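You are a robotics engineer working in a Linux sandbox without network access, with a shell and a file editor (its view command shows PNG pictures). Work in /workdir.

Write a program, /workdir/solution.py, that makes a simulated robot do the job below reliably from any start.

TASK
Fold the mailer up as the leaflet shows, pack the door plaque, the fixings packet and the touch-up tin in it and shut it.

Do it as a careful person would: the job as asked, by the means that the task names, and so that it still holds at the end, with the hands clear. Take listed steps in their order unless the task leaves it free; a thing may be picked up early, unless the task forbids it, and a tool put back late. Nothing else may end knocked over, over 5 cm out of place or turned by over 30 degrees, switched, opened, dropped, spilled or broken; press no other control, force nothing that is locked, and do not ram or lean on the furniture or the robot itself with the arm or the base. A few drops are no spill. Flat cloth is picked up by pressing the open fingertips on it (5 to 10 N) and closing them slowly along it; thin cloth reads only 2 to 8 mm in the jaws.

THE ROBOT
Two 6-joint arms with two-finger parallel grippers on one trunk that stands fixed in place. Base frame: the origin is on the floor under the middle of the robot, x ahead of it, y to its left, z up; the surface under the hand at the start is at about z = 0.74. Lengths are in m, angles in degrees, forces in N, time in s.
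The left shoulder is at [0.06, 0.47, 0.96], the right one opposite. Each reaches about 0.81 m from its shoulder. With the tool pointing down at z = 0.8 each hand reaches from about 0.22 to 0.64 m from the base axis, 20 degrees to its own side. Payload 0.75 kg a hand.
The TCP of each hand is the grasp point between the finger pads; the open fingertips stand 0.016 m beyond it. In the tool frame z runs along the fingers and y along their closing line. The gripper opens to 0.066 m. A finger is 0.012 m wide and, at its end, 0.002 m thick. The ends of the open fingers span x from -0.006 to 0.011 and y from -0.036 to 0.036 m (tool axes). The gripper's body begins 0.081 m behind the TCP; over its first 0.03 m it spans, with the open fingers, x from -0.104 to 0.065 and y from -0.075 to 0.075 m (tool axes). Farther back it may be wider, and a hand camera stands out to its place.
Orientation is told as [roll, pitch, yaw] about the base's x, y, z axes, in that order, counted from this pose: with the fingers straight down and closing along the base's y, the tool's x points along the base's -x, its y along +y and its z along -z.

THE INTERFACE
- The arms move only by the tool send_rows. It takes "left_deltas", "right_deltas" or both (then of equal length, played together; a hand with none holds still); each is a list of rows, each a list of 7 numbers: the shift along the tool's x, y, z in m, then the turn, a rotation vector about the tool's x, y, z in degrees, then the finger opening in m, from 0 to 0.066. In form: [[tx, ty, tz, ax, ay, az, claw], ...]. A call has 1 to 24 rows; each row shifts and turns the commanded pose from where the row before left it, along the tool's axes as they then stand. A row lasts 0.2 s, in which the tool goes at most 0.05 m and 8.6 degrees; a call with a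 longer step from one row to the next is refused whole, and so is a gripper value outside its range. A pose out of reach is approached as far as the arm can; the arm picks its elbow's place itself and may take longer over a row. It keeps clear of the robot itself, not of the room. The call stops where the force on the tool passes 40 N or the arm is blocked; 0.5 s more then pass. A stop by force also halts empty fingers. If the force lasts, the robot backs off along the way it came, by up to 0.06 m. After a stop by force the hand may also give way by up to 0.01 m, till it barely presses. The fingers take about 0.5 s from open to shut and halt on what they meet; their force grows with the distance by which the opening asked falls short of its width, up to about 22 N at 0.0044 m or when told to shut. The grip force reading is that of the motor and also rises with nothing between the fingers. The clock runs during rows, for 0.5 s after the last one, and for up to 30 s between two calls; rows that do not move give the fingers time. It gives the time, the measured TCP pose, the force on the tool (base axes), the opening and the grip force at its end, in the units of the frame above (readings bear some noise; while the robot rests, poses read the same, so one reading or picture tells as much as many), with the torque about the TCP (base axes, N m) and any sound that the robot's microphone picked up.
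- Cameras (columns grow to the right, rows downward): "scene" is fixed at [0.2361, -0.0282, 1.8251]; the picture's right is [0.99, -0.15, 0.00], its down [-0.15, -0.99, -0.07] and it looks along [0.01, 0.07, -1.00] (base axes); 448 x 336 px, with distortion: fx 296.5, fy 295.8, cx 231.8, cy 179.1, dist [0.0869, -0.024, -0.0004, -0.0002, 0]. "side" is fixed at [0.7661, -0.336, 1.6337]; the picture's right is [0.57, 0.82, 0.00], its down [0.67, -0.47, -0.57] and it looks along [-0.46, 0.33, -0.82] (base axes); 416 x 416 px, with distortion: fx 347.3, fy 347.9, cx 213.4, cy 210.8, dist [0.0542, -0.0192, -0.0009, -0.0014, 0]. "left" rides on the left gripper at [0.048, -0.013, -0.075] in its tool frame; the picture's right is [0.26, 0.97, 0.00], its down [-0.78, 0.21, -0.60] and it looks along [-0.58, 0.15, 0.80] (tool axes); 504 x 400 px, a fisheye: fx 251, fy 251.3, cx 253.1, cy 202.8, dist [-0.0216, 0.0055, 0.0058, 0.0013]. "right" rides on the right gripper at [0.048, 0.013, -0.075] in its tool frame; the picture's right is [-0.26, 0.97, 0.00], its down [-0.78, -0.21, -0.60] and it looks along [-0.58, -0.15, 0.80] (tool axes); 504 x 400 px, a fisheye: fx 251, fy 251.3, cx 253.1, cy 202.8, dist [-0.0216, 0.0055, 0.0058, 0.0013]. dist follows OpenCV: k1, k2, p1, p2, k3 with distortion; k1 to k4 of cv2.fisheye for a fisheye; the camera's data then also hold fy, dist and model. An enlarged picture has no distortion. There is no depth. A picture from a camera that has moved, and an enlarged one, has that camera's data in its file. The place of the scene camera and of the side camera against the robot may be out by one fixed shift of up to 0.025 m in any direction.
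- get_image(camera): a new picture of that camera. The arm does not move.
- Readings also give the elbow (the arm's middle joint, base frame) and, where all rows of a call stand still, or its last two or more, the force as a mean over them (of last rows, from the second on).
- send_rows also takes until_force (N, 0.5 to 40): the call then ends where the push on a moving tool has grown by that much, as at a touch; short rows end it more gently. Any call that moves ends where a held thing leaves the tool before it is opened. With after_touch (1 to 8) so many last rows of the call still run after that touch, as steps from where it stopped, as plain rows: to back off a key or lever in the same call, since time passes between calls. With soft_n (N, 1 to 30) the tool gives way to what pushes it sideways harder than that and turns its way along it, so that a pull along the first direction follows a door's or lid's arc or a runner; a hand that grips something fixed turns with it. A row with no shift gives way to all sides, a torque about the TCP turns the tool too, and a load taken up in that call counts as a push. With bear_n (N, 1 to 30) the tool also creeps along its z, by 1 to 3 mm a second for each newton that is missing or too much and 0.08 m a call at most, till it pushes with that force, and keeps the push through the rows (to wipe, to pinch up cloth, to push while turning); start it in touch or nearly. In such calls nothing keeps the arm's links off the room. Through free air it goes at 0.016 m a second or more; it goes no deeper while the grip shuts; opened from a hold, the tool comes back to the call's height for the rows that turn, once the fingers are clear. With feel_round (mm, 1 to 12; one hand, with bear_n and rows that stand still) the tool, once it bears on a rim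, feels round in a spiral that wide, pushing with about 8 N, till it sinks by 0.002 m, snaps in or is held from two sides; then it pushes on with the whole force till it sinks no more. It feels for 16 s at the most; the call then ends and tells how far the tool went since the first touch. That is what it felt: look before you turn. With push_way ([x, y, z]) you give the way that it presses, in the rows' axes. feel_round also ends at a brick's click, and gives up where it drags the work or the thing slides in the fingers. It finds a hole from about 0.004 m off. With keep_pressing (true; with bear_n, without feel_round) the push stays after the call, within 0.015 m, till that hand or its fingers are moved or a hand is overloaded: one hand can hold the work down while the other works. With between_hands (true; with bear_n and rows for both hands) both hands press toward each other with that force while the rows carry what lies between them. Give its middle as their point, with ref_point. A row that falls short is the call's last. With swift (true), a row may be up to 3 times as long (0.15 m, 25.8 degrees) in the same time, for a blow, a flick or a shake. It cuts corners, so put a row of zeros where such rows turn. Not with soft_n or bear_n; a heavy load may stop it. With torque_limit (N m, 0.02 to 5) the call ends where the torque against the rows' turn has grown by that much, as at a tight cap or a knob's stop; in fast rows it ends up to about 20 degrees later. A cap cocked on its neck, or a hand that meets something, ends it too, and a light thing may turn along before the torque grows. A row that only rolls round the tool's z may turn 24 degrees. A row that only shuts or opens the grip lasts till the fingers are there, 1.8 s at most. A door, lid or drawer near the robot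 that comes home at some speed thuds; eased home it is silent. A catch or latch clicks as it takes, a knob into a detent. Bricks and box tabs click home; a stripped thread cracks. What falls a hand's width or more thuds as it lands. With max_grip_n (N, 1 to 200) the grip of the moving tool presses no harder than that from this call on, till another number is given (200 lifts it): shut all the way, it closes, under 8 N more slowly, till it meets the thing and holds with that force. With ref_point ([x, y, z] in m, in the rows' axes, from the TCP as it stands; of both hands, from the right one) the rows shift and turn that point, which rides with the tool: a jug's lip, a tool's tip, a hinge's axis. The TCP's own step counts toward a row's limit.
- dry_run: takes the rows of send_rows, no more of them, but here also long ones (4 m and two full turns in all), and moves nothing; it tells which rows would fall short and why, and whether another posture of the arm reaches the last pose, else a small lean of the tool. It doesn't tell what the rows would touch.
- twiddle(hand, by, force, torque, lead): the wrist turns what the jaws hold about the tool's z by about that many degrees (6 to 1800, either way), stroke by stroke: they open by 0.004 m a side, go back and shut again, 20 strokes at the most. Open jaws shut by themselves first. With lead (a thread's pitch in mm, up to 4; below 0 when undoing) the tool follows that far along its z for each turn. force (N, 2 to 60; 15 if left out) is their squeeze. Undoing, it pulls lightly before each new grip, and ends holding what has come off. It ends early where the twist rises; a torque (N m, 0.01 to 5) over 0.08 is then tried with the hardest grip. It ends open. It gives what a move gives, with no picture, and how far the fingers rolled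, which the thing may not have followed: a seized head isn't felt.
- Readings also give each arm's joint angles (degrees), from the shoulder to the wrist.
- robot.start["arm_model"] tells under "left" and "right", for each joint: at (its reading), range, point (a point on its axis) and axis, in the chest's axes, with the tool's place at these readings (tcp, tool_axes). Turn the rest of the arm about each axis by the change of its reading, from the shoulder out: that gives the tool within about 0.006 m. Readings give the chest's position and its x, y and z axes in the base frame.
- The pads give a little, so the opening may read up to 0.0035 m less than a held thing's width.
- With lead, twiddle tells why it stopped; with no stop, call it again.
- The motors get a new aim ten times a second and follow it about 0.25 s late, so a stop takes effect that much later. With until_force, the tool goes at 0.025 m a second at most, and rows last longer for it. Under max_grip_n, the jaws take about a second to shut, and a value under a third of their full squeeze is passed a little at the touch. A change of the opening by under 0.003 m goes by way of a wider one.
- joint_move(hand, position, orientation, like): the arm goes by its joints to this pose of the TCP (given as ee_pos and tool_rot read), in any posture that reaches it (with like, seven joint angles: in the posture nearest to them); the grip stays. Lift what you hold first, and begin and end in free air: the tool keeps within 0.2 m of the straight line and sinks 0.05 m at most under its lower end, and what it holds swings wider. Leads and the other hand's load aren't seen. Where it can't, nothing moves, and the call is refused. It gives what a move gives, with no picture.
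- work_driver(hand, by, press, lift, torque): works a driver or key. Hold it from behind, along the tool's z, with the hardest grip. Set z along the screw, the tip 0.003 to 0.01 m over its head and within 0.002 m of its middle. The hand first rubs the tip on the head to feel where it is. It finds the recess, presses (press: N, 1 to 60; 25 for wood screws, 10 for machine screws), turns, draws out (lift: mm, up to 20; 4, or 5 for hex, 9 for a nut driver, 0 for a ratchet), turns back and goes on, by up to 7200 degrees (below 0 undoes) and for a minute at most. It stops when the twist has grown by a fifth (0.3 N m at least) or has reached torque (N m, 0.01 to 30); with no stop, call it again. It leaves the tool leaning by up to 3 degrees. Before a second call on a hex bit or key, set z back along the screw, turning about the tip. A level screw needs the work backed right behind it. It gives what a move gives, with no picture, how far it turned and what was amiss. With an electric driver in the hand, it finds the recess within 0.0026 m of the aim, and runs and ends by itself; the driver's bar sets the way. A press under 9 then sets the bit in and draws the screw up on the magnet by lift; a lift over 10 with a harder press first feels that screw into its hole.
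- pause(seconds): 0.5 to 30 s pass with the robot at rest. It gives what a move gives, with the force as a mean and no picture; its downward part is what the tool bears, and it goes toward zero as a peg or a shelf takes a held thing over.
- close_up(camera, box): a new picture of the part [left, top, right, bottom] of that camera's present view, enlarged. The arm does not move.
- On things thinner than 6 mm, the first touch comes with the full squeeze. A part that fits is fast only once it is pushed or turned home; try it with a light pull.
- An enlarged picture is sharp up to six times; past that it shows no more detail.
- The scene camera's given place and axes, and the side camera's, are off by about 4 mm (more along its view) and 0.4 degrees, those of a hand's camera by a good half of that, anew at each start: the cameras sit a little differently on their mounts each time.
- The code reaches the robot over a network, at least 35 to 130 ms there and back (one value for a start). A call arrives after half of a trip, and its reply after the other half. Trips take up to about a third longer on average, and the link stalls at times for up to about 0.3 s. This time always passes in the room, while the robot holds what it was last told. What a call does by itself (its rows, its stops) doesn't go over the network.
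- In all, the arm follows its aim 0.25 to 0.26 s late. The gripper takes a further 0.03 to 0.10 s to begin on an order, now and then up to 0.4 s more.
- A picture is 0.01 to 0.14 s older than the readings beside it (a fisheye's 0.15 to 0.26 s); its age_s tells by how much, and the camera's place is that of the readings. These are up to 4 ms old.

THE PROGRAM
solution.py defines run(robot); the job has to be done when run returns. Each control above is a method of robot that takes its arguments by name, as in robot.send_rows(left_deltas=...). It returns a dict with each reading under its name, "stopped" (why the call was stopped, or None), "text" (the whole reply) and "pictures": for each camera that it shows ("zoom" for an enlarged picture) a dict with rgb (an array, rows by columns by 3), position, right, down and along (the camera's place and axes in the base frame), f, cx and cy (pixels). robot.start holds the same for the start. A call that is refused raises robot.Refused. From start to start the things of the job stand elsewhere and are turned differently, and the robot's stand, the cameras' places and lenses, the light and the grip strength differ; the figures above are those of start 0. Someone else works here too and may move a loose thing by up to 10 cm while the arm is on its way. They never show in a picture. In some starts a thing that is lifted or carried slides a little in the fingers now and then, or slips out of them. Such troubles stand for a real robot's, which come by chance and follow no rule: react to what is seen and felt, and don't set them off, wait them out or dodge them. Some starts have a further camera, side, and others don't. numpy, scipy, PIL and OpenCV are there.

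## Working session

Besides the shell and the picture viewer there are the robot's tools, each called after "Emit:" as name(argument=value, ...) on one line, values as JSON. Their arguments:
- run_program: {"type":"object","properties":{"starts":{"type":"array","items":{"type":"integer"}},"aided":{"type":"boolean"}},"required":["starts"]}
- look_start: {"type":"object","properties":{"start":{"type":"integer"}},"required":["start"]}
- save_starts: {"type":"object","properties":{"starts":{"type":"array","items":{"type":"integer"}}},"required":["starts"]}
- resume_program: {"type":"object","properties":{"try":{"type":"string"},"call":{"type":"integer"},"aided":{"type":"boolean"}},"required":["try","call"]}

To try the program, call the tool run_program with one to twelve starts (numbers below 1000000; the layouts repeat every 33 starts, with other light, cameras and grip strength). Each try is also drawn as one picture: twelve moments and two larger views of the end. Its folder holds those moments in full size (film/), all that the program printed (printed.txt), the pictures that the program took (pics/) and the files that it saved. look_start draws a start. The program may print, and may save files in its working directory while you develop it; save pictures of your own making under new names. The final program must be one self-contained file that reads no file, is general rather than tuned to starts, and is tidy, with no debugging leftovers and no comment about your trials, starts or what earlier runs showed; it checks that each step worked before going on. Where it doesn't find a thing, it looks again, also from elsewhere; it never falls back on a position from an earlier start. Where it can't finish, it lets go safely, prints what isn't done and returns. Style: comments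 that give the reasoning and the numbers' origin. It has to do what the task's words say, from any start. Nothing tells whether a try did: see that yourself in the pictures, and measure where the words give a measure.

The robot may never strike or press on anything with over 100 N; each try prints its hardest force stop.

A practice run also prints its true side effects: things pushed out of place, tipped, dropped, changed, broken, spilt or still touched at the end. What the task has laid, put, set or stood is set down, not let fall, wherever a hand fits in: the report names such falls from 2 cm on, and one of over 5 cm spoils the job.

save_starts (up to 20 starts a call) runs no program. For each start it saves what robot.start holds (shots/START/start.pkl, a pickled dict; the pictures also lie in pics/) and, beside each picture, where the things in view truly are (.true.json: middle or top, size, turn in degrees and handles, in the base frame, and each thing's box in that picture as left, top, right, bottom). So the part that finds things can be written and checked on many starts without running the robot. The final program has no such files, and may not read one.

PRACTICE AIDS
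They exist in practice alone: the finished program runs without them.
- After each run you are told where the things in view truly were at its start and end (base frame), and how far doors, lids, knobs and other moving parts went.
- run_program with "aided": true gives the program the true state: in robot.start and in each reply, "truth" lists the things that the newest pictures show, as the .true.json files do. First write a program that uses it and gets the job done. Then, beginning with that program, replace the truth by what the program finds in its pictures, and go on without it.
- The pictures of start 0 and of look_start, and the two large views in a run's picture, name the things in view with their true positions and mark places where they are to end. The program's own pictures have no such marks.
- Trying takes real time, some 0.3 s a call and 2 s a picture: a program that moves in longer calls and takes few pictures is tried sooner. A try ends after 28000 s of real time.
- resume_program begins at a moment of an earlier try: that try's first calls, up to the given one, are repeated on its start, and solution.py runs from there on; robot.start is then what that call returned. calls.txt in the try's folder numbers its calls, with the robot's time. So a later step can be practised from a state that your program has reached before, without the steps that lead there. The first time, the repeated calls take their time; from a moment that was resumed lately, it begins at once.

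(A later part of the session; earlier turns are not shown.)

```bash
cd /workdir; sed -n 420,680p src/p5_job.py
```

```text
        rest = self.angle["front"]
        behind = front_finger(rest)
        self.move({"left": [shifted(behind, 0, -10, 60), shifted(behind, 0, -10, 0)]}, free=True)
        self.move({"left": [front_finger(a) for a in np.linspace(rest, 151, 21)] + [None] * 2})
        self.body.pause(4)
        self.move({"left": [front_finger(a, 153) for a in (146, 138, 130)]})
        self.move({"right": [raised(a) for a in np.linspace(68, 92, 6)] + [back_pinch(92, 14)] + [None] * 5})
        free = front_finger(88, 153, gap=8)
        self.move({"left": [front_finger(a, 153) for a in np.linspace(122, 92, 5)] + [free, shifted(free, -20, 0, 50)]})
        self.expect({"front": (86, 6), "back": (89, 4), "left front ear": (-12, 8), "right front ear": (-12, 8)}, 76, 100)

    # ---- ears and side walls

    def fold_ear(self, hand, wall, via=None):
        """Bend an ear to 156 degrees, so that it rests square to its wall."""
        name, most = f"{hand} {wall} ear", 156
        for _ in range(4):
            # The front ears met the floor when their wall was bent over, and stand up to 20 degrees outward.
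            flap, start = ear_flap(hand, wall, self.angle[wall]), -18 if wall == "front" else 0
            behind = 49 * sin(start) - 18
            if via is not None:
                self.travel({hand: via + [flap.at(100, 50, -10, 40)]})
            self.move({hand: [flap.at(95, 40, -10, 40), flap.at(70, 15, behind - 2, 40), flap.at(40, flap.climb(start), behind, 40)]}, free=True)
            self.body.settle(hand)
            self.move({hand: [flap.bent(a) for a in (*np.linspace(start - 5, 40, 10), *range(50, 151, 10), most)] + [None] * 2})
            self.body.pause(2)
            self.move({hand: [flap.bent(a, 0) for a in (150, 135, 120, 105, 90)] + [flap.at(35, 15, 39, 50), flap.at(80, 45, 20, 50)]})
            if self.bent_to({name: (88, 8)}) > 82:
                return
            via, most = None, most + 3 * (self.angle[name] > 72)
        raise Trouble(f"the {name} does not stay folded in")

    def hook_side(self, hand, lift, lower, Y):
        """The other hand lifts the mailer, a finger goes under the side wall, and the mailer is set down again."""
        def finger(X, z, lean=46):
            return side_finger(hand, X, z, lean, 0, Y)

        other = HANDS[hand == "left"]
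        self.move({other: lift, hand: [finger(230, 110, 40), finger(245, 50, 44), finger(243, 8), None]}, free=True)
        self.move({hand: [finger(220, 5), None]}, step=0.008)
        self.move({other: lower, hand: [finger(218, 7), side_push(hand, 14, 8, 46, 0, Y), None, None]})
        self.expect({f"{hand} outer": (11, 5), f"{hand} top": (6, 3), f"{hand} inner": (6, 3)}, 5, 30)

    def roll_side(self, hand, Y):
        """Raise the outer wall and roll the inner wall over the ears, all in one sweep of one finger."""
        rise = zip((22, 30, 38, 46, 54, 62, 69, 75, 81, 86, 90), (10, 14, 18, 24, 30, 38, 46, 55, 65, 76, 90),
                   (46, 46, 46, 46, 46, 46, 45, 42, 38, 32, 28), (0, 0, 0, 0, 10, 25, 40, 50, 52, 52, 50),
                   (*np.linspace(Y, -27, 8), -25, -24, -22), (0, 0, 0, 0, 0, 1, 3, 6, 9, 13, 15))
        over = [side_roll(hand, *a) for a in ((105, 35, 22), (120, 37, 16), (135, 39, 10))]
        down = [side_roll(hand, *a) for a in ((147, 39, 6), (158, 38, 3), (168, 36, 0))]
        self.move({hand: [side_push(hand, *a) for a in rise] + over + [None]})
        self.move({hand: down + [side_pinch(hand, 14, z=34, Y=-15, forward=19), None]})
        self.look({f"{hand} outer": (90, 3), f"{hand} top": (72, 8), f"{hand} inner": (108, 8)})

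    def click_side(self, hand):
        """Pinch the rolled wall and rock it under 20 N till its tabs click into the floor's slots."""
        def pinch(grip, down=0, **options):
            return side_pinch(hand, grip, down, **{"Y": 2, "forward": 24, **options})

        clicks = self.body.clicks
        self.move({hand: [pinch(22, z=32, Y=-10), pinch(22), pinch(14), pinch(0), None, None, pinch(0, 10)]})
        self.look()
        for _ in range(6):
            if self.body.clicks > clicks:
                break
            self.move({hand: [pinch(0, 20, lean=7), pinch(0, 20, lean=-7), None]})
        if self.body.clicks == clicks:
            raise Trouble(f"the {hand} wall's tabs do not click")
        self.move({hand: [pinch(0, 4), pinch(20), None]})
        self.look({f"{hand} top": (79, 3), f"{hand} inner": (101, 3)})

    def left_side(self):
        self.fold_ear("left", "front", via=[way((-120, -70, 140), *leaning(25, 190, 50), 40)])
        self.fold_ear("left", "back")
        self.hook_side("left", [back_pinch(88, 3), back_pinch(76, pitch=7), back_pinch(70, pitch=24), None],
                       [back_pinch(76, pitch=8), back_pinch(86, 3), back_pinch(92, 16), None], 20)
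        self.roll_side("left", 20)

    def hand_over(self):
        """The finished left wall becomes the handle, and the right hand lets the back wall go."""
        self.click_side("left")
        self.move({"left": [side_pinch("left", 16), side_pinch("left", 0), None, None, side_pinch("left", 0, 12)]})
        self.move({"right": [back_pinch(90, 2), back_fork(88, depth=-8, grip=16), back_fork(86, depth=-14, grip=30),
                             back_fork(86, 160, 112, -14, 30)]})
        self.look({"back": (UPRIGHT, 3), "front": (UPRIGHT, 3)})
        self.slide(self.RIGHT_SPOT)

    def slide(self, spot):
        """The left hand slides the mailer by its wall."""
        held = self.held_at("left")
        self.move({"left": [pushing(held, -EZ)]})
        self.move({"left": self.towards(spot, pushing(held, (0, 0, 0)), 0.008) + [pushing(held, -12 * EZ), None]})
        self.look(loose=0.008)

    def right_side(self):
        self.fold_ear("right", "back", via=[])
        self.fold_ear("right", "front", via=[way((200, 0, 150), *leaning(30, 10, 90), 40)])
        held = self.held_at("left")

        def tipped(degrees, down):
            return pushing(swung(held, -EY, degrees, -95 * EX), -down * EZ)

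        self.hook_side("right", [tipped(0, 4), tipped(8, 2), tipped(14, 2), None], [tipped(7, 2), tipped(0, 4), tipped(0, 10), None], -28)
        self.roll_side("right", -28)
        self.click_side("right")
        self.move({"right": [side_pinch("right", 30, z=100, Y=-30, forward=24)]})

    # ---- the lid's flaps

    def crease_tuck(self):
        """Twist the tuck to about 100 degrees, and pull the lid back meanwhile to make room for packing.

        It must rest at about 45 degrees: only its spring against the front wall holds the lid shut.
        """
        self.slide(self.LID_SPOT)
        lid = self.angle["lid"]
        self.travel({"right": [tuck_fork(lid, 0, 50, off=90)]})
        self.move({"right": [tuck_fork(lid, 0, 50), tuck_fork(lid, 0, 18), tuck_fork(lid, 0, lead=25), None]}, free=True)
        self.move({"right": [tuck_fork(lid + (-48 - lid) * t, 105 * t, lead=42, load=4 * t) for t in np.linspace(0.1, 1, 10)] + [None] * 12})
        self.move({"right": [tuck_fork(-35, 85, lead=36, load=2), tuck_fork(-22, 65, lead=20), tuck_fork(-22, 60, 30, 10),
                             tuck_fork(-22, 60, 50), tuck_fork(-22, 60, 50, off=80)]})
        self.expect({"tuck": (44, 6), "lid": (-20, 6)}, 30, 65)

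    def fold_wing(self, hand):
        """Bend a wing to 166 degrees, so that it rests square to the lid and passes inside the wall."""
        def flap(ahead):        # the lid gives way to the push
            return wing_flap(hand, self.angle["lid"] + ahead)

        s = SIDE[hand]
        self.travel({hand: [way((200 * s, 20, 150), *leaning(55, 90 - 85 * s), 40), flap(0).at(100, 10, -18, 40)]})
        for _ in range(4):
            self.move({hand: [flap(0).at(85, 5, -18, 40), flap(0).at(45, 0, -18, 40)]}, free=True)
            self.move({hand: [flap(np.interp(a, [0, 40, 100], [2, 8, 3])).bent(a, 0.5)
                              for a in (*np.linspace(10, 120, 13), 130, 140, 150, 166)] + [None] * 10})
            self.move({hand: [flap(3).bent(a, 0) for a in (150, 135, 120, 105, 90)] + [flap(3).at(35, 10, 42, 50), flap(3).at(90, 15, 25, 50)]})
            if self.bent_to({f"{hand} wing": (93, 6), "lid": (self.angle["lid"] + 1, 4)}) > 84:
                return
        raise Trouble(f"the {hand} wing does not stay folded in")

    def right_wing(self):
        self.fold_wing("right")
        self.slide(self.PACK_SPOT)
        held = pushing(self.held_at("left"), (0, 0, 0))
        opened = held._replace(grip=0.025)
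        self.move({"left": [held, opened, None, shifted(opened, 0, -35, 70), shifted(opened, -100, -35, 90)]})

    def left_wing(self):
        self.travel({"right": [way((190, -30, 150), *leaning(25, -10, 45)), shifted(inside_tip(100), 40, -45, 0)]})
        self.follow_mailer()
        self.move({"right": [shifted(inside_tip(90), 0, -30, 0), inside_tip(40), inside_tip(16)]}, free=True)
        self.move({"right": [inside_tip(6), inside_tip(6, 15), None]}, step=0.003)
        self.look()
        self.fold_wing("left")
        self.move({"right": [inside_tip(8), inside_tip(40), shifted(inside_tip(95), 0, -30, 0), shifted(inside_tip(110), 170, -45, 0)]})
        self.look()

    # ---- shutting

    def look_at_lid(self, *guesses):
        """Fit the mailer from each guess of (lid, tuck) and keep the best: white on white, a wrong one may fit in part."""
        self.travel({h: [watching(h)] for h in HANDS})
        views = [self.view(name, self.surroundings(0.07), self.white.get(name)) for name in ("scene", *HANDS)]
        fits = []
        for lid, tuck in guesses:
            angles = dict(self.angle, lid=lid, tuck=tuck)
            fits.append(track(views, search(views[0], self.place, angles, 0.05, 8), angles, {"lid": 8, "tuck": 5}, 0.006))
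        self.place, self.angle, *_ = max(fits, key=lambda fit: fit.score)

    def bring_lid_forward(self):
        """Sweep the lid forward by the root of its tuck, whose slope turns the push downward."""
        lid = self.angle["lid"]
        first = over_lid(lid - 2, 115)
        self.travel({"left": [shifted(first, -120, 0, 75), shifted(first, -35, 0, 70)]})
        self.move({"left": [first]}, free=True)
        self.move({"left": [over_lid(a, 111) for a in np.linspace(lid + 2, 60, 18)] + [None] * 8})
        self.move({"left": [over_lid(a, radius) for a, radius in ((46, 114), (34, 122), (24, 135), (24, 175))]
                   + [shifted(over_lid(24, 165), -170, 0, 0)]})
        self.look_at_lid((24, 49), (5, 49), (-15, 47))

    def tuck_in(self):
        """Curl the tuck under one fingertip till it slips in behind the front wall, then press the lid down."""
        lid, tuck = self.angle["lid"], self.angle["tuck"]

        def pressed(least, *pose, **options):       # a lid that rests farther forward is never pushed back
            return on_tuck(max(least, lid + 6), *pose, **options)

        above = on_tuck(lid, tuck, 4, 20, 44, 0, gap=20)
        self.travel({"left": [shifted(above, -130, 0, 45), above], "right": [backstop(30, 130), backstop(30, 70)]})
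        self.move({"left": [on_tuck(lid, tuck, 4, 20, 44, 0, gap=5)], "right": [backstop(22)]}, free=True)
        self.body.settle(*HANDS)
        # From about 45 degrees on the push turns backward, so the other hand then backs the mailer.
        self.move({"left": [on_tuck(lid + 2, tuck + 4, 4, 20, 44, 0.5), pressed(30, tuck + 9, 4, 30, 41),
                            pressed(36, max(61, tuck + 11), 8, 50, 36), pressed(45, max(68, tuck + 14), 14, 66, 32), None],
                   "right": [None, backstop(12), backstop(3), backstop(0)]})
        extra = np.zeros(3)
        for pair in (((49, 76, 18), (52, 84, 22)), ((55, 91, 25), (58, 97, 28)), ((62, 99, 30), (65, 99, 31)), ((68, 99, 32), (71, 98, 33))):
            self.move({"left": [pressed(*a, 66, 30, 0.8, extra=extra) for a in pair] + [None]})
            extra = extra - 400 * self.body.error("left") @ self.place.R       # 0.4 N for each mm that the hand is off
        force = self.held_at("left").push

        def hand(tip, pitch, push):
            return closing_hand((24, *tip), pitch, 66, 30, push)

        # The hand pitches back, so that its far finger takes the lid over as the near one leaves the tuck.
        self.move({"left": [hand((-51, 69), 26, force), hand((-51, 70), 20, 0.7 * force - 3 * EZ), hand((-53, 73), 13, (0, 1, -7)), None]})
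        self.move({"left": [hand((-56, 76), 5, -9 * EZ), hand((-60, 79), -3, -11 * EZ), hand((-64, 82), -12, -14 * EZ), None, None],
                   "right": [backstop(2), backstop(10)]})
        self.body.pause(3)
        self.move({"left": [hand((-64, z), -12, (0, 0, 0)) for z in (84, 100, 200)] + [shifted(hand((-64, 200), -12, (0, 0, 0)), -150, 0, 0)],
                   "right": [backstop(22, 60), backstop(30, 140)]})
        self.look_at_lid((96, 82), (55, 56), (32, 52))

    def shut_lid(self):
        self.look_at_lid((self.angle["lid"], self.angle["tuck"]))
        for _ in range(6):
            if self.angle["lid"] < 13:
                self.bring_lid_forward()
            else:
                self.tuck_in()
            if self.angle["lid"] > 88:
                return
        raise Trouble("the lid does not stay shut")

    def give_up(self):
        """Put back what is carried, and take both hands out of the mailer the way their fingers point."""
        for arm in self.arm.values():
            arm.resync()
        if self.carrying and self.holds(self.carrying[0]):
            item, stance, at = self.carrying
            self.body.travel({item.hand: [at.world(grasp(*stance, 90, 0))]}, straight=True)
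            self.set_down(item, stance, at, 0, 70)
        for h, arm in self.arm.items():
            w = arm.goal._replace(grip=arm.opening + 0.012)
            self.body.move({h: [w, None, None, w._replace(p=w.p - 0.06 * w.R[:, 2] + 0.02 * EZ)]})
        self.stand_back()


STEPS = (("finding the blank", "survey"),
         ("making room", "clear_table drag_blank"),
         ("raising the front and back walls", "pry_wing lift_back pinch_back carry_forward crease_front raise_front"),
         ("folding the ears and side walls", "left_side hand_over right_side"),
         ("folding the lid's flaps", "crease_tuck right_wing left_wing"),
         ("packing", "pack_items"),
         ("shutting the lid", "shut_lid stand_back"))


def run(robot):
    job = Job(robot)
    for i, (_, steps) in enumerate(STEPS):
        try:
            for step in steps.split():
                getattr(job, step)()
        except (Trouble, robot.Refused) as why:
            print(f"Stopped because {why}. Not done: {'; '.join(what for what, _ in STEPS[i:])}.")
            try:
                job.give_up()
            except (Trouble, robot.Refused) as why:
                print(f"The hands could not be drawn clear: {why}.")
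            return
    print("The mailer is folded, packed and shut.")
```

```bash
cd /workdir; cat src/p2_sight.py
```

```text
# ------------------------------------------------------------------------------ the mailer's model

class Panel:
    """A stiff piece of the 3 mm card, drawn as it lies in the flat blank."""

    def __init__(self, parent, pivot, axis, outline):
        self.parent, self.pivot, self.axis = parent, np.array([*pivot, 0.0]), np.array([*axis, 0.0])
        outline = np.array(outline, np.float32)
        outline = outline if cv2.contourArea(outline, True) > 0 else outline[::-1].copy()
        self.corner = outline.min(0) - 2
        self.mask = np.zeros(np.ceil(outline.max(0) + 2 - self.corner).astype(int)[::-1], np.uint8)
        cv2.fillPoly(self.mask, [np.round(outline - self.corner).astype(np.int32)], 1)
        self.outline, self.points, self.normals = [], [], []
        for a, b in zip(outline, np.roll(outline, -1, 0)):
            d, length = b - a, np.linalg.norm(b - a)
            self.outline += [[*(a + d * t), 0] for t in np.arange(0, 1, 1 / np.ceil(length / 30))]
            for t in (np.arange(length // 6) + 0.5) / max(length // 6, 1):
                self.points.append([*(a + d * t), 0])
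                self.normals.append([d[1] / length, -d[0] / length, 0])
        self.outline, self.points, self.normals = map(np.array, (self.outline, self.points, self.normals))

    def covers(self, points):
        i = np.round(points[:, :2] - self.corner).astype(int)
        i = np.clip(i, 0, np.array(self.mask.shape[::-1]) - 1)
        return self.mask[i[:, 1], i[:, 0]] > 0


def make_panels():
    """The blank's panels, measured in enlarged pictures. A hinge's angle is 0 when flat and grows inward."""
    def both(half):
        return half + [(-x, y) for x, y in half[::-1]]

    notch = [(11 * cos(a), -118.7 + 11 * sin(a)) for a in (67, 45, 22, 0)]
    tuck = [(77, 223.6)] + [(55 + 22 * cos(a), 260 + 22 * sin(a)) for a in (0, 22, 45, 67, 90)]
    panels = {
        "floor": Panel(None, (0, 0), (0, 0), both([(93.3, -54), (93.3, 54)])),
        "front": Panel("floor", (0, -54), (-1, 0), both(notch + [(89.9, -118.7), (89.9, -54)])),
        "back": Panel("floor", (0, 54), (1, 0), both([(89.9, 54), (89.9, 118.9)])),
        "lid": Panel("back", (0, 118.9), (1, 0), both([(82, 118.9), (82, 223.6)])),
        "tuck": Panel("lid", (0, 223.6), (1, 0), both(tuck)),
    }
    ear = [(89.9, 57.2), (135.5, 57.2), (139, 61), (139, 100.4), (114.5, 114.7), (89.9, 116)]
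    inner = [(165.2, -50), (226.8, -48), (226.8, -39), (230.2, -36.5), (230.2, -20), (226.8, -17.5)]
    wing = [(82, 122), (90, 122.3), (96.5, 124.8), (109.3, 132.6), (118.6, 141), (128.3, 152.5),
            (137.3, 165.4), (137.3, 196.5), (82, 217)]
    for h, s in SIDE.items():
        for name, parent, outline in (
                ("outer", "floor", [(93.3, -54), (98, -55), (158.3, -55), (158.3, 55), (98, 55), (93.3, 54)]),
                ("top", f"{h} outer", [(158.3, -50.5), (165.2, -50.5), (165.2, 50.5), (158.3, 50.5)]),
                ("inner", f"{h} top", inner + [(x, -y) for x, y in inner[::-1]]),
                ("back ear", "back", ear),
                ("front ear", "front", [(x, -y) for x, y in ear]),
                ("wing", "lid", wing)):
            panels[f"{h} {name}"] = Panel(parent, (s * outline[0][0], 0), (0, -s), [(s * x, y) for x, y in outline])
    for panel in panels.values():       # a cut edge has no card next to it in the blank
        beyond = panel.points + 1.5 * panel.normals
        panel.cut = ~np.any([other.covers(beyond) for other in panels.values() if other is not panel], 0)
    return panels


PANELS = make_panels()


def folded(angles):
    """For each panel the turn and shift that take it from the flat blank to its place."""
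    placed = {"floor": (np.eye(3), np.array([0, 0, 1.5]))}
    for name, panel in PANELS.items():
        if panel.parent:
            R, t = placed[panel.parent]
            Q = turn(panel.axis, angles.get(name, 0.0))
            placed[name] = (R @ Q, R @ (panel.pivot - Q @ panel.pivot) + t)
    return placed


def outlines(placed):
    return [PANELS[name].outline @ R.T + t for name, (R, t) in placed.items()]


def hits(eye, points, placed):
    """Distance from the eye to the first card on the ray through each point."""
    rays = (points - eye) / np.linalg.norm(points - eye, axis=1, keepdims=True)
    first = np.full(len(points), np.inf)
    for name, (R, t) in placed.items():
        e, d = (eye - t) @ R, rays @ R
        s = np.clip(-e[2] / (d[:, 2] + 1e-9), -1, 5000)
        first = np.where((s > 0) & PANELS[name].covers(e + d * s[:, None]), np.minimum(first, s), first)
    return first


def visible_edges(eye, placed):
    """Where the white of the card ends, as seen from `eye`: panel names, points, directions away from the white.

    It ends at the outline against the table, and on both sides of a cut edge, which is dark.
    """
    names, local, outward, world, beyond, rim, far = [], [], [], [], [], [], []
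    for name, (R, t) in placed.items():
        panel, e = PANELS[name], (eye - t) @ R
        rays = (e - panel.points) / np.linalg.norm(e - panel.points, axis=1, keepdims=True)
        shows_rim = panel.cut & (np.sum(rays * panel.normals, 1) > 0.25)
        for is_far, keep in ((False, np.abs(rays[:, 2]) > 0.08), (True, shows_rim)):
            lift = (-1.5 if is_far else 1.5) * np.sign(e[2]) * EZ
            p = panel.points[keep] + lift
            away = np.tile(-lift / 1.5, (len(p), 1)) if is_far else panel.normals[keep]
            names += [name] * len(p)
            far += [is_far] * len(p)
            local.append(p)
            outward.append(away)
            rim.append(shows_rim[keep])
            world.append(p @ R.T + t)
            beyond.append((p + 3 * panel.normals[keep] + 2 * lift * is_far) @ R.T + t)
    local, outward, world, beyond = map(np.vstack, (local, outward, world, beyond))
    names, far, rim = np.array(names), np.array(far), np.concatenate(rim)
    distance = np.linalg.norm(world - eye, axis=1)
    on_card = np.isfinite(hits(eye, beyond, placed))
    keep = (hits(eye, world, placed) > distance - 5) & np.where(far, on_card, rim | ~on_card)
    return names[keep], local[keep], outward[keep]


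def on_panels(names, local, placed):
    index = {name: i for i, name in enumerate(placed)}
    i = [index[name] for name in names]
    R, t = (np.array(part)[i] for part in zip(*placed.values()))
    return np.einsum("nij,nj->ni", R, local) + t


# ----------------------------------------------------------------------------- fitting to pictures

def sample(image, uv):
    """The image at pixels (rows of them); NaN outside."""
    return cv2.remap(image, uv.astype(np.float32), None, cv2.INTER_LINEAR,
                     borderMode=cv2.BORDER_CONSTANT, borderValue=float("nan"))


def fill(cam, polygons, shape, scale=1.0):
    """Mask of polygons in the base frame, in a picture shrunk by `scale`."""
    mask = np.zeros(shape[:2], np.uint8)
    uv = np.clip((project(cam, np.vstack(polygons)) + 0.5) * scale - 0.5, -2000, 2000)
    for part in np.split(np.round(uv * 8).astype(np.int32), np.cumsum([len(p) for p in polygons])[:-1]):
        cv2.fillPoly(mask, [part], 1, shift=3)
    return mask


def gauss_newton(residuals, x, spread, scale, rounds=3):
    """Robust least squares with a prior of x = 0 +- spread. Gives x, the residuals and their information on x."""
    for _ in range(rounds):
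        r = residuals(x)
        J = np.stack([(residuals(x + d) - r) / d.sum() for d in np.diag(spread * 1e-3)], 1)
        w = 1 / (1 + (r / scale) ** 2) ** 2
        H = J.T @ (J * w[:, None])
        x = x - np.linalg.solve(H + np.diag(spread**-2), J.T @ (w * r) + x / spread**2)
    return x, residuals(x), H


def climb(score, x, spread, sizes=(1.5, 0.75, 0.35)):
    """Raise a score that has no gradient by trying ever smaller steps along each unknown."""
    best = score(x)
    for size in sizes:
        for _ in range(4):
            before = best
            for d in np.diag(spread * size):
                for trial in (x + d, x - d):
                    value = score(trial)
                    if value > best:
                        best, x = value, trial
                        break
            if best == before:
                break
    return x, best


class View:
    """A picture sorted into card (+1), table and other coloured things (-1) and the dark robot (0)."""

    SHRINK = 0.5

    def __init__(self, cam, place, angles, doubt, white=None):
        self.cam, self.doubt = cam, np.repeat(doubt, 3)     # how far the camera may be turned and shifted
        rgb = cv2.GaussianBlur(cam["rgb"].astype(np.float32), (0, 0), 0.7) + 4
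        if white is None:       # the brightest part of where the mailer is expected tells what white looks like
            near = fill(cam, [place.point(p) for p in outlines(folded(angles))], rgb.shape) > 0
            near = near if near.sum() > 500 else np.ones_like(near)
            low = rgb.min(2)
            white = np.median(rgb[near & (low >= 0.85 * np.percentile(low[near], 97))], 0)
        self.white, self.colour = white, rgb / white
        self.light, high = self.colour.min(2), self.colour.max(2)
        tint = 1 - self.light / high
        self.card = ((tint < 0.24) & (self.light > 0.45)).astype(np.float32) - ((tint > 0.3) & (high > 0.2))
        self.small = cv2.resize(self.card, None, fx=self.SHRINK, fy=self.SHRINK, interpolation=cv2.INTER_AREA)
        dark = ((self.light < 0.4) & (tint < 0.3) | (high < 0.15)).astype(np.uint8)
        self.hidden = cv2.dilate(cv2.morphologyEx(dark, cv2.MORPH_OPEN, np.ones((7, 7))), np.ones((5, 5))).astype(np.float32)

    def overlap(self, cam, polygons):
        return float(np.sum(self.small * fill(cam, polygons, self.small.shape, self.SHRINK)))

    def match(self, cam, place, placed, radius):
        """Pair the model's visible edge points with the nearest strong end of white, up to `radius` px off."""
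        names, local, outward = visible_edges(place.local(cam["position"]), placed)
        along = np.cross(outward, EZ)
        edge_on = np.abs(outward[:, 2]) > 0.5
        for name in set(names[edge_on]):
            panel, these = PANELS[name], edge_on & (names == name)
            nearest = np.linalg.norm(local[these, None, :2] - panel.points[:, :2], axis=2).argmin(1)
            along[these] = np.cross(panel.normals[nearest], EZ)
        points = place.point(on_panels(names, local, placed))
        uv = project(cam, points)
        tangent, away = (project(cam, place.point(on_panels(names, local + d, placed))) - uv for d in (along, outward))
        normal = tangent[:, ::-1] * [1, -1] / (np.linalg.norm(tangent, axis=1, keepdims=True) + 1e-9)
        normal *= np.sign(np.sum(normal * away, 1))[:, None]
        d = np.arange(-radius - 2, radius + 2.1, 0.5)
        line = uv[:, None] + d[:, None] * normal[:, None]
        light = sample(self.light, line)
        drop = np.nan_to_num((light[:, :-4] - light[:, 4:]) * (light[:, :-4] > 0.45) * (sample(self.hidden, line)[:, 4:] == 0))
        d, i = d[2:-2], np.arange(len(uv))
        j = np.clip(np.argmax(drop * np.exp(-0.5 * (d / radius) ** 2), 1), 1, len(d) - 2)
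        a, b, c = drop[i, j - 1], drop[i, j], drop[i, j + 1]
        offset = d[j] + 0.5 * np.clip(0.5 * (a - c) / np.minimum(a - 2 * b + c, -1e-6), -1, 1)
        in_view = (sample(self.hidden, uv[:, None])[:, 0] == 0) & ((points - cam["position"]) @ cam["along"] > 0.02)
        ok = in_view & (b > 0.1)
        return names[ok], local[ok], (uv + offset[:, None] * normal)[ok], normal[ok], names[in_view]


def fit_edges(views, state, x, spread, radii):
    """Fit the unknowns x to the edges; state(x) gives the cameras, the mailer's place and its angles.

    Gives x, the information on it, and for each view the panels of the points that fit and of all in view.
    """
    for radius in radii:
        cams, place, angles = state(x)
        pairs = [view.match(cam, place, folded(angles), radius) for view, cam in zip(views, cams)]

        def residuals(x):
            cams, place, angles = state(x)
            placed = folded(angles)
            return np.concatenate([np.sum((project(cam, place.point(on_panels(names, local, placed))) - uv) * normal, 1)
                                   for cam, (names, local, uv, normal, _) in zip(cams, pairs)])

        x, r, H = gauss_newton(residuals, x, spread, max(0.8, radius / 4), rounds=2)
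    good = np.split(np.abs(r) < 1.2, np.cumsum([len(p[0]) for p in pairs])[:-1])
    return x, H, [(p[0][g], p[4]) for p, g in zip(pairs, good)]


def search(view, place, angles, reach, degrees):
    """The place within `reach` and `degrees` where the model covers the most card; for a camera above."""
    cam, polygons, best = view.cam, outlines(folded(angles)), (-np.inf, place)
    uv = project(cam, place.origin + [[0, 0, 0], [0.01, 0, 0], [0, 0.01, 0]]) * View.SHRINK
    to_table = np.linalg.inv((uv[1:] - uv[0]).T / 0.01)
    n = int(reach / np.linalg.norm(to_table[:, 0]))
    shifts = np.stack(np.meshgrid(*[np.arange(-n, n + 1)] * 2), -1) @ to_table.T
    padded = np.pad(view.small, n)
    for yaw in place.yaw + np.radians(np.arange(-degrees, degrees + 1, 4)):
        turned = Place(*place.xyr[:2], yaw)
        mask = fill(cam, [turned.point(p) for p in polygons], view.small.shape, View.SHRINK)
        score = cv2.matchTemplate(padded, mask.astype(np.float32), cv2.TM_CCORR)
        score[np.linalg.norm(shifts, axis=2) > reach] = -np.inf
        i = np.unravel_index(score.argmax(), score.shape)
        if score[i] > best[0]:
            best = (score[i], Place(*(place.xyr[:2] + shifts[i]), yaw))
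    return best[1]


def edge_score(views, cams, place, angles):
    """How many of the model's edge points lie on an edge in the pictures, less the 3 in 10 that chance gives."""
    placed, total = folded(angles), 0.0
    for view, cam in zip(views, cams):
        names, local, uv, normal, in_view = view.match(cam, place, placed, 3)
        miss = np.sum((project(cam, place.point(on_panels(names, local, placed))) - uv) * normal, 1)
        total += np.sum(np.exp(-miss**2 / 4)) - 0.3 * len(in_view)
    return total


# The share of the first camera's edge points that fit tells whether the mailer was found; the score, of all
# cameras and less what chance gives, tells which of several fits is the best.
Fit = namedtuple("Fit", "place angles share score")


def track(views, place, angles, doubts, loose, sought=None):
    """Fit the mailer's place (in doubt by `loose` m) and its angles (by 2.5 degrees, unless `doubts` says more)."""
    hinges, angles = list(angles), dict(angles)
    n = 3 + len(hinges)
    spread = np.concatenate([[loose, loose, loose / 0.15], [doubts.get(k, 2.5) for k in hinges]] + [v.doubt for v in views])

    def mailer(x):
        return Place(*(place.xyr + x[:3])), {k: angles[k] + d for k, d in zip(hinges, x[3:])}

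    def state(x):
        return ([nudged(v.cam, x[n + 6 * i:n + 6 * i + 6]) for i, v in enumerate(views)], *mailer(x))

    def overlap(x):
        at, bent = mailer(x)
        polygons = [at.point(p) for p in outlines(folded(bent))]
        return sum(v.overlap(v.cam, polygons) for v in views) - 12 * np.sum((x / spread[:n]) ** 2)

    x = np.r_[climb(overlap, np.zeros(n), spread[:n])[0], np.zeros(6 * len(views))]
    x = fit_edges(views, state, x, spread, (8, 6, 4, 3))[0]
    if sought:      # a fold that failed is far from its expected angle, where no fit would find it: try them all
        cams, at, bent = state(x)
        offsets = np.arange(-24 - angles[sought], 40, 3)
        scores = [edge_score(views, cams, at, dict(bent, **{sought: angles[sought] + d})) for d in offsets]
        angles[sought] += offsets[np.argmax(scores + 4 * np.exp(-(offsets / doubts[sought] / 2) ** 2))]
        x[3 + hinges.index(sought)] = 0
    x, _, seen = fit_edges(views, state, x, spread, (3, 2))
    return Fit(*mailer(x), len(seen[0][0]) / max(len(seen[0][1]), 60), sum(len(good) - 0.3 * len(in_view) for good, in_view in seen))


# ------------------------------------------------------------------------------------ calibration

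def locate_camera(view, blank, about):
    """The true pose of a camera from its view of the flat blank: a nudge about `about`, and the information on it."""
    spread, polygons = view.doubt, [blank.point(p) for p in outlines(folded({}))]
    x = climb(lambda x: view.overlap(nudged(view.cam, x, about), polygons) - 30 * np.sum((x / spread) ** 2),
              np.zeros(6), spread, (0.8, 0.4, 0.2, 0.1))[0]
    x, H, [(good, in_view)] = fit_edges([view], lambda x: ([nudged(view.cam, x, about)], blank, {}), x, spread, (14, 10, 7, 5, 3, 2))
    return (x, H) if len(good) > max(50, 0.6 * len(in_view)) else None


def locate_mount(mounted, opening):
    """How a hand's camera sits on its mount, from the outline of the open fingers: a nudge and the information on it."""
    points, along = [], []
    near, far = np.array([7.74, 0, 16.3]), np.array([-1.69, 0, 16.3])      # corners of a finger's end, in mm
    for s in (1, -1):
        for p, q, ts in ((near, far, np.linspace(0.2, 0.8, 6)),
                         (far, np.array([-17.95, 4.27, -30]), np.linspace(0.06, 0.8, 10)),
                         (np.array([14.47, 14.4, -15]), near + [0, 2.14, 0], np.linspace(0.2, 0.92, 10))):
            points += [((p + (q - p) * t) / 1000 + [0, opening / 2, 0]) * [1, s, 1] for t in ts]
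            along += [unit(q - p) * [s, 1, s]] * len(ts)
    points, along, x = np.array(points), np.array(along), np.zeros(6)
    red = cv2.GaussianBlur(np.minimum(mounted["rgb"][..., 0], 150).astype(np.float32), (0, 0), 0.6)
    for radius in (20, 12, 8, 5, 3, 2, 2):
        uv = project(nudged(mounted, x), points)
        tangent = project(nudged(mounted, x), points + along * 1e-4) - uv
        normal = tangent[:, ::-1] * [-1, 1] / np.linalg.norm(tangent, axis=1, keepdims=True)
        d = np.arange(-radius - 1.5, radius + 1.6, 0.25)
        profile = sample(red, uv[:, None] + d[:, None] * normal[:, None])
        rise = profile[:, 12:] - profile[:, :-12]
        target, ok = uv + d[6:-6][rise.argmax(1)][:, None] * normal, rise.max(1) > 15
        x, _, H = gauss_newton(lambda x: np.sum((project(nudged(mounted, x), points) - target) * normal, 1)[ok],
                               x, 3 * Arm.SPREAD[11:], max(0.5, radius / 5))
    return x, H


def weights(H, turn_floor, shift_floor):
    """A matrix that whitens the error of a nudge; the floors stand for what no picture can resolve."""
    C = np.linalg.inv(H + np.eye(6)) + np.diag(np.repeat([turn_floor, shift_floor], 3) ** 2)
    return np.linalg.cholesky(np.linalg.inv(C)).T


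# One hand picture of the blank: the joints, the camera in the tool's frame, where it was found to be
# in the blank's own frame (in m), the TCP there, and the weights of that finding.
Sighting = namedtuple("Sighting", "q mounted found about weights")


def fit_arms(arms, sightings, mounts, blank):
    """Fit both arms' errors and the blank's place to the sightings. Gives that place."""
    def axes(cam):
        return np.stack([cam["right"], cam["down"], cam["along"]], 1)

    def misfits(x):
        at = Place(*x[-3:])
        for h, errors in zip(HANDS, np.split(x[:-3], 2)):
            for s in sightings[h]:
                cam = carried(arms[h].camera(s.mounted, s.q, errors), at.R.T, -at.R.T @ at.origin)
                Q = axes(s.found) @ axes(cam).T
                yield s.weights @ np.r_[blank.R @ rotvec(Q), blank.R @ (s.found["position"] - s.about - Q @ (cam["position"] - s.about))]

    def residuals(x):
        out = [(x[-3:] - blank.xyr) / [0.015, 0.015, 0.008]]        # what the fixed camera may be off by
        for h, errors in zip(HANDS, np.split(x[:-3], 2)):
            out += [errors / Arm.SPREAD, mounts[h][1] @ (errors[11:] - mounts[h][0])]
        return np.concatenate(out + [r / (1 + r @ r / 25) ** 0.4 for r in misfits(x)])

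    x = np.concatenate([arms[h].errors for h in HANDS] + [blank.xyr])
    x = least_squares(residuals, x, x_scale=np.r_[Arm.SPREAD, Arm.SPREAD, 0.01, 0.01, 0.01], max_nfev=25).x
    for h, errors in zip(HANDS, np.split(x[:-3], 2)):
        arms[h].errors = errors
    return Place(*x[-3:])
```

```bash
cd /workdir; ls runs | tail -15; for s in 30 47 61; do echo "=== $s"; grep -v '^    ' runs/110_start$s*/log.txt | tail -22 | cut -c1-220; done
```

```text
107_start3
108_start3
109_start31
110_start22
110_start30
110_start31
110_start33
110_start38
110_start40
110_start41
110_start45
110_start47
110_start50
110_start61
110_start9
=== 30
#37 click_side:1577 385s moved[1,-2,-1] err[-2.6  2.2  0.4] TILT1 Ri=99(+2) Lt=95(-15) Li=86(+17) Rt=80(-1) sh0.77/79
== right_side 251
#38 slide:1600 390s moved[1,-4,-2] err[-0.9  2.   0.2] Lt=95(-15) Li=86(+17) sh0.72/105
#39 crease_tuck:1629 412s moved[0,-2,0] err[ 0.   2.6 -0. ] Li=86(+16) Lt=95(-15) Rw=8(-2) lid=-23(-2) tuck=49(-4) sh0.68/142@-25,45
== crease_tuck 265
#40 fold_wing:1643 438s moved[-1,-3,0] err[-0.5  2.2  0.2] TILT1 Li=86(+15) Lt=94(-15) Rw=94(+2) lid=-25(-1) sh0.62/133@-26,46
#41 slide:1600 443s moved[2,-5,-1] err[-0.6  2.3  0.1] TILT1 Li=86(+15) Lt=94(-15) sh0.68/145
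== right_wing 281
#42 follow_mailer:1190 455s moved[-1,0,-1] err[0.6 1.3 0.6] Lt=93(-14) sh0.60/85
#43 left_wing:1659 460s moved[-2,1,-1] err[0.5 0.3 0.3] Li=87(+14) sh0.59/96
#44 fold_wing:1643 484s moved[0,0,0] err[-0.2  0.2  0.1] Li=87(+14) Lw=94(-1) sh0.64/94@-24,46
#45 left_wing:1662 490s moved[1,0,0] err[0.5 1.4 0.4] Lt=93(-16) Li=87(+14) sh0.58/93
== left_wing 303
#46 plaque left [302,362,88] 0.66 [-0.3 -0.4  0. ]
   >> pick:1320 506.9 ['stopped in row 4 (left hand): the force on the tool passed its limit at 42 N (the readings are from after the ']
FAILED Trouble('stopped in row 4 (left hand): the force on the tool passed its limit at 42 N (the readings are from after the stop); the commanded pose is now the measured one')
  File "/workdir/prog.py", line 1410, in pack_items
  File "/workdir/prog.py", line 1388, in pack
  File "/workdir/prog.py", line 1320, in pick
  File "/workdir/prog.py", line 1112, in move

wall 1030 {'send_rows': 709, 'close_up': 55, 'get_image': 207, 'pause': 23}
=== 47
== pry_wing 86
#15 lift_back:1466 137s moved[-1,-1,0] err[-0.  -0.1 -0. ] back=25(-0) Rw=9(+0) lid=1(+1) sh0.97/218@2,0
== lift_back 103
#16 pinch_back:1480 156s moved[-1,0,0] err[ 0.3  0.1 -0. ] Rw=3(+6) back=54(-0) lid=-5(+2) sh0.93/123
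== pinch_back 114
#17 carry_forward:1488 164s moved[3,-11,2] err[ 0.5 -0.5 -0.1] Rw=4(+5) back=52(+1) sh0.95/189
== carry_forward 119
#18 crease_front:1501 181s moved[-2,-5,0] err[ 0.7 -0.6  0. ] TILT1 back=55(+0) front=29(-1) sh0.92/176
== crease_front 127
#19 raise_front:1517 201s moved[-1,-1,0] err[ 0.1 -0.3  0. ] front=86(-3) back=88(+0) Rfe=-13(+1) Lfe=-13(+1) sh0.82/132
== raise_front 136
#20 fold_ear:1535 221s moved[1,-1,1] err[ 0.3 -1.1  0. ] Lfe=89(+0) sh0.89/178
#21 fold_ear:1535 238s moved[0,1,0] err[ 0.6 -0.9  0. ] Lbe=88(-0) sh0.92/207
#22 hook_side:1549 248s moved[1,-5,2] err[ 0.6 -0.8 -0.1] TILT1 Li=8(-2) Lt=8(-3) Lo=8(+4) sh0.81/145
#23 roll_side:1560 256s moved[-3,3,-1] err[ 0.9 -1.1  0.1] TILT1 Li=107(+1) Lo=90(+1) Lt=66(+6) sh0.79/105
== left_side 168
#24 click_side:1569 259s moved[-1,2,-1] err[ 0.3 -1.4  0.1]  sh0.72/71
FAILED Trouble("the left wall's tabs do not click")
  File "/workdir/prog.py", line 1588, in hand_over
  File "/workdir/prog.py", line 1575, in click_side

wall 618 {'send_rows': 427, 'close_up': 26, 'get_image': 129, 'pause': 17}
=== 61
#22 pinch_back:1480 215s moved[-1,-1,0] err[ 0.2  0.7 -0. ] Rw=9(+7) back=55(+1) sh0.92/144
== pinch_back 148
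#23 carry_forward:1488 224s moved[3,-11,1] err[ 0.3  0.6 -0.1] back=50(+2) sh0.96/192
== carry_forward 153
#24 crease_front:1501 242s moved[-1,-6,0] err[ 0.7  0.7 -0. ] back=53(+1) front=30(-1) sh0.96/197
== crease_front 161
#25 raise_front:1517 263s moved[-2,-11,-2] err[-1.2  0.5 -0. ] TILT1 back=78(+1) front=87(+1) Rfe=-15(+6) Lfe=-15(+5) sh0.85/117
== raise_front 171
#26 fold_ear:1535 284s moved[18,-2,8] err[-0.6 -0.2 -0.1] Rw=18(-8) Lfe=62(-0) Rfe=-15(+2) sh0.92/233
#27 fold_ear:1535 302s moved[0,-1,1] err[-0.1 -0.6 -0.1] Rw=18(-7) Lfe=92(-1) sh0.94/224
#28 fold_ear:1535 320s moved[0,0,0] err[ 0.1 -0.1  0. ] Rw=18(-6) Lbe=93(-0) sh0.93/235
#29 hook_side:1549 330s moved[4,-5,2] err[ 0.2 -0.4  0. ] Li=8(-0) Lt=8(-0) back=88(+0) Lo=12(+0) sh0.89/209
   >> roll_side:1559 338.3 ['stopped in row 9 (left hand): the held thing left the tool; the commanded pose is now the measured one']
#30 roll_side:1560 340s moved[-3,4,-2] err[ 0.9 -0.8  0.4] TILT4 Li=103(+5) Lo=90(-1) Lt=69(+3) sh0.56/39
== left_side 214
#31 click_side:1569 344s moved[-1,3,-2] err[ 0.7 -0.1  0. ]  sh0.66/91
   >> click_side:1573 346.8 ['stopped in row 8 (left hand): the force on the tool passed its limit at 40 N (the readings are from after the ']
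FAILED Trouble("the left wall's tabs do not click")
  File "/workdir/prog.py", line 1588, in hand_over
  File "/workdir/prog.py", line 1575, in click_side

wall 757 {'send_rows': 523, 'close_up': 35, 'get_image': 154, 'pause': 21}
```

```bash
cd /workdir; for s in 38 45 40 33; do echo "=== $s"; grep -v '^    ' runs/110_start$s*/log.txt | tail -16 | cut -c1-220; done
```

```text
=== 38
#14 pry_wing:1447 80s moved[0,1,0] err[0.1 0.1 0.1] Rw=8(-0) sh0.97/180
== pry_wing 65
#15 lift_back:1466 108s moved[0,1,0] err[-0.1  0.1  0. ] back=25(-0) Rw=9(+0) lid=1(+1) sh0.98/220@1,0
== lift_back 82
#16 pinch_back:1480 127s moved[0,-1,0] err[0.1 0.1 0. ] back=54(+0) sh0.93/138
== pinch_back 93
#17 carry_forward:1488 136s moved[4,-10,1] err[ 0.4 -0.7 -0. ] back=51(+1) sh0.97/202
== carry_forward 98
#18 crease_front:1501 153s moved[0,-4,-1] err[ 0.2 -0.4 -0.1] back=51(+1) front=29(-1) sh0.96/190
== crease_front 106
#19 raise_front:1517 173s moved[0,1,-2] err[ 0.  -0.8 -0.1] front=86(-11) back=84(+0) Rfe=-12(+0) Lfe=-12(+0) sh0.80/113
FAILED Trouble('the front crease stands at 75 degrees, not 76 to 100')
  File "/workdir/prog.py", line 1517, in raise_front
  File "/workdir/prog.py", line 1199, in expect

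wall 401 {'send_rows': 256, 'close_up': 23, 'get_image': 98, 'pause': 9}
=== 45
#11 pry_wing:1447 89s moved[-2,-3,0] err[ 0.3  0.3 -0. ] Rw=7(+0) sh0.93/187
== pry_wing 71
#12 lift_back:1466 116s moved[-1,-2,0] err[0.1 0.3 0. ] back=24(-0) Rw=9(+0) lid=0(+1) sh0.98/217@2,0
== lift_back 87
#13 pinch_back:1480 134s moved[0,-1,0] err[ 0.1  0.6 -0. ] Rw=-4(+14) back=54(+1) sh0.91/122
== pinch_back 98
#14 carry_forward:1488 142s moved[5,-10,1] err[ 0.5 -0.3 -0. ] Rw=-0(+9) back=53(+1) sh0.95/206
== carry_forward 103
#15 crease_front:1501 159s moved[2,-5,1] err[ 0.4 -0.2  0. ] Rw=-0(+9) back=54(+1) front=30(-1) sh0.93/176
== crease_front 111
#16 raise_front:1517 179s moved[2,5,-1] err[-0.  -0.4 -0. ] Rw=1(+8) front=86(-11) back=89(-0) Rfe=-12(+0) Lfe=-12(+0) sh0.85/137
FAILED Trouble('the front crease stands at 75 degrees, not 76 to 100')
  File "/workdir/prog.py", line 1517, in raise_front
  File "/workdir/prog.py", line 1199, in expect

wall 375 {'send_rows': 243, 'close_up': 23, 'get_image': 90, 'pause': 6}
=== 40
#7 plaque left [464,280,5] 0.81 [-1.4  0.4 -0.1]
== clear_table 39
#8 drag_blank:1425 51s moved[0,0,0] err[-0.1 -0.   0. ]  sh0.99/95
#9 drag_blank:1432 59s moved[4,6,-3] err[-0.5 -0.2  0.1]  sh1.00/104
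== drag_blank 45
#10 pry_wing:1438 62s moved[1,0,0] err[0.4 0.3 0.1]  sh0.90/187
#11 pry_wing:1447 76s moved[-1,1,0] err[0.1 0.4 0. ] Rw=9(+0) sh0.89/178
== pry_wing 61
#12 lift_back:1466 104s moved[1,0,0] err[0.1 0.1 0.1] back=25(-0) Rw=10(+0) lid=1(+1) sh1.00/231@1,0
== lift_back 78
#13 pinch_back:1480 123s moved[-1,1,-1] err[0.1 0.1 0. ] back=58(-10) lid=-18(+18) sh0.77/132
FAILED Trouble('the back crease stands at 47 degrees, not 48 to 72')
  File "/workdir/prog.py", line 1480, in pinch_back
  File "/workdir/prog.py", line 1199, in expect

wall 271 {'send_rows': 164, 'close_up': 19, 'get_image': 78}
=== 33
#14 pinch_back:1480 156s moved[0,0,0] err[-0.5  0.3 -0.1] Rw=3(+9) back=56(+1) lid=-5(+0) sh0.91/141
== pinch_back 111
#15 carry_forward:1488 163s moved[5,-7,1] err[-0.3 -0.  -0.1] Rw=4(+8) back=53(+1) sh0.96/195
== carry_forward 116
#16 crease_front:1501 180s moved[2,-3,0] err[-0.4  0.2 -0.1] Rw=4(+7) back=54(+1) front=29(-1) sh0.95/163
== crease_front 124
#17 raise_front:1517 200s moved[2,0,0] err[-0.5 -0.3 -0.1] Rw=2(+9) front=88(-0) back=88(+0) Rfe=-19(+0) Lfe=-19(+7) sh0.74/108
== raise_front 133
#18 fold_ear:1535 220s moved[7,-5,4] err[-0.5 -0.6  0.1] Rw=5(+4) Lfe=67(+0) sh0.90/184
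FAILED Trouble('the left hand cannot reach [0.3 0.2 0.8]')
  File "/workdir/prog.py", line 1580, in left_side
  File "/workdir/prog.py", line 1530, in fold_ear
  File "/workdir/prog.py", line 1112, in move
  File "/workdir/prog.py", line 292, in move

wall 475 {'send_rows': 313, 'close_up': 23, 'get_image': 114, 'pause': 9}
```

```bash
cd /workdir; cat tools/looks.py; cat /tmp/s2.py; python3 tools/looks.py 0.8 1 runs/110_start38/look019.pkl runs/110_start45/look016.pkl runs/110_start40/look013.pkl
```

```text
import sys,glob,pickle; sys.path.insert(0,'/workdir')
from dv import *
def draw(c,place,angles,col=(0,255,0),im=None):
    im=c['rgb'].copy() if im is None else im; pl=folded(angles); n,l,o=visible_edges(place.local(c['position']),pl)
    for u in project(c,place.point(on_panels(n,l,pl))): cv2.circle(im,tuple(np.round(np.clip(u,-9,999)).astype(int).tolist()),1,col,-1)
    return im
def show(fs,out,sc=.8,model=True):
    rows=[]
    for f in fs:
        d=pickle.load(open(f,'rb')); ims=[]
        for n,c in d['pics']:
            c=unpack_cam(c); im=draw(c,d['place'],d['angles']) if model else c['rgb'].copy()
            cv2.putText(im,f[5:-4],(3,14),0,.5,(255,0,0)); ims.append(cv2.resize(im,(int(504*sc),int(400*sc)),interpolation=cv2.INTER_AREA))
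        while len(ims)<3: ims.append(0*ims[0])
        rows.append(np.hstack(ims[:3]))
    cv2.imwrite(out,np.vstack(rows)[...,::-1])
if __name__=='__main__': show(sys.argv[3:],'view/a.png',float(sys.argv[1]),int(sys.argv[2]))
import sys; sys.path.insert(0,'/workdir')
from dv import *
def load(f):
    d=pickle.load(open(f,'rb')); place,ang,ch,k=d['prior']; ch=ch or {}
    ang=dict(ang,**{k:a for k,(a,_) in ch.items()})
    views=[View(unpack_cam(c),place,ang,(0.004,0.0012) if n in HANDS else (0.0003,0.0005)) for n,c in d['pics']]
    return d,views,place,ang,{k:v[1] for k,v in ch.items()},k.get('loose',.005)
if __name__=='__main__':
  R={}
  for f in sorted(sum([glob.glob('/workdir/runs/'+g+'/look*.pkl') for g in sys.argv[1:]],[])):
    d=pickle.load(open(f,'rb'))
    if d['kind']!='look': continue
    d,views,place,ang,ch,loose=load(f); fit=track(views,place,ang,ch,loose); p=d['place']
    w=d['where'].split(':')[0]+' '+' '.join(map(short,ch))
    R.setdefault(w,[]).append(f"{np.linalg.norm(p.local(fit.place.origin)):.0f}/{fit.share*100:.0f}:"+','.join(f"{fit.angles[k]-d['now'][k]:+.0f}" if k in d['now'] else '?' for k in ch))
  for w,v in R.items(): print(w,'|',' '.join(v))
```

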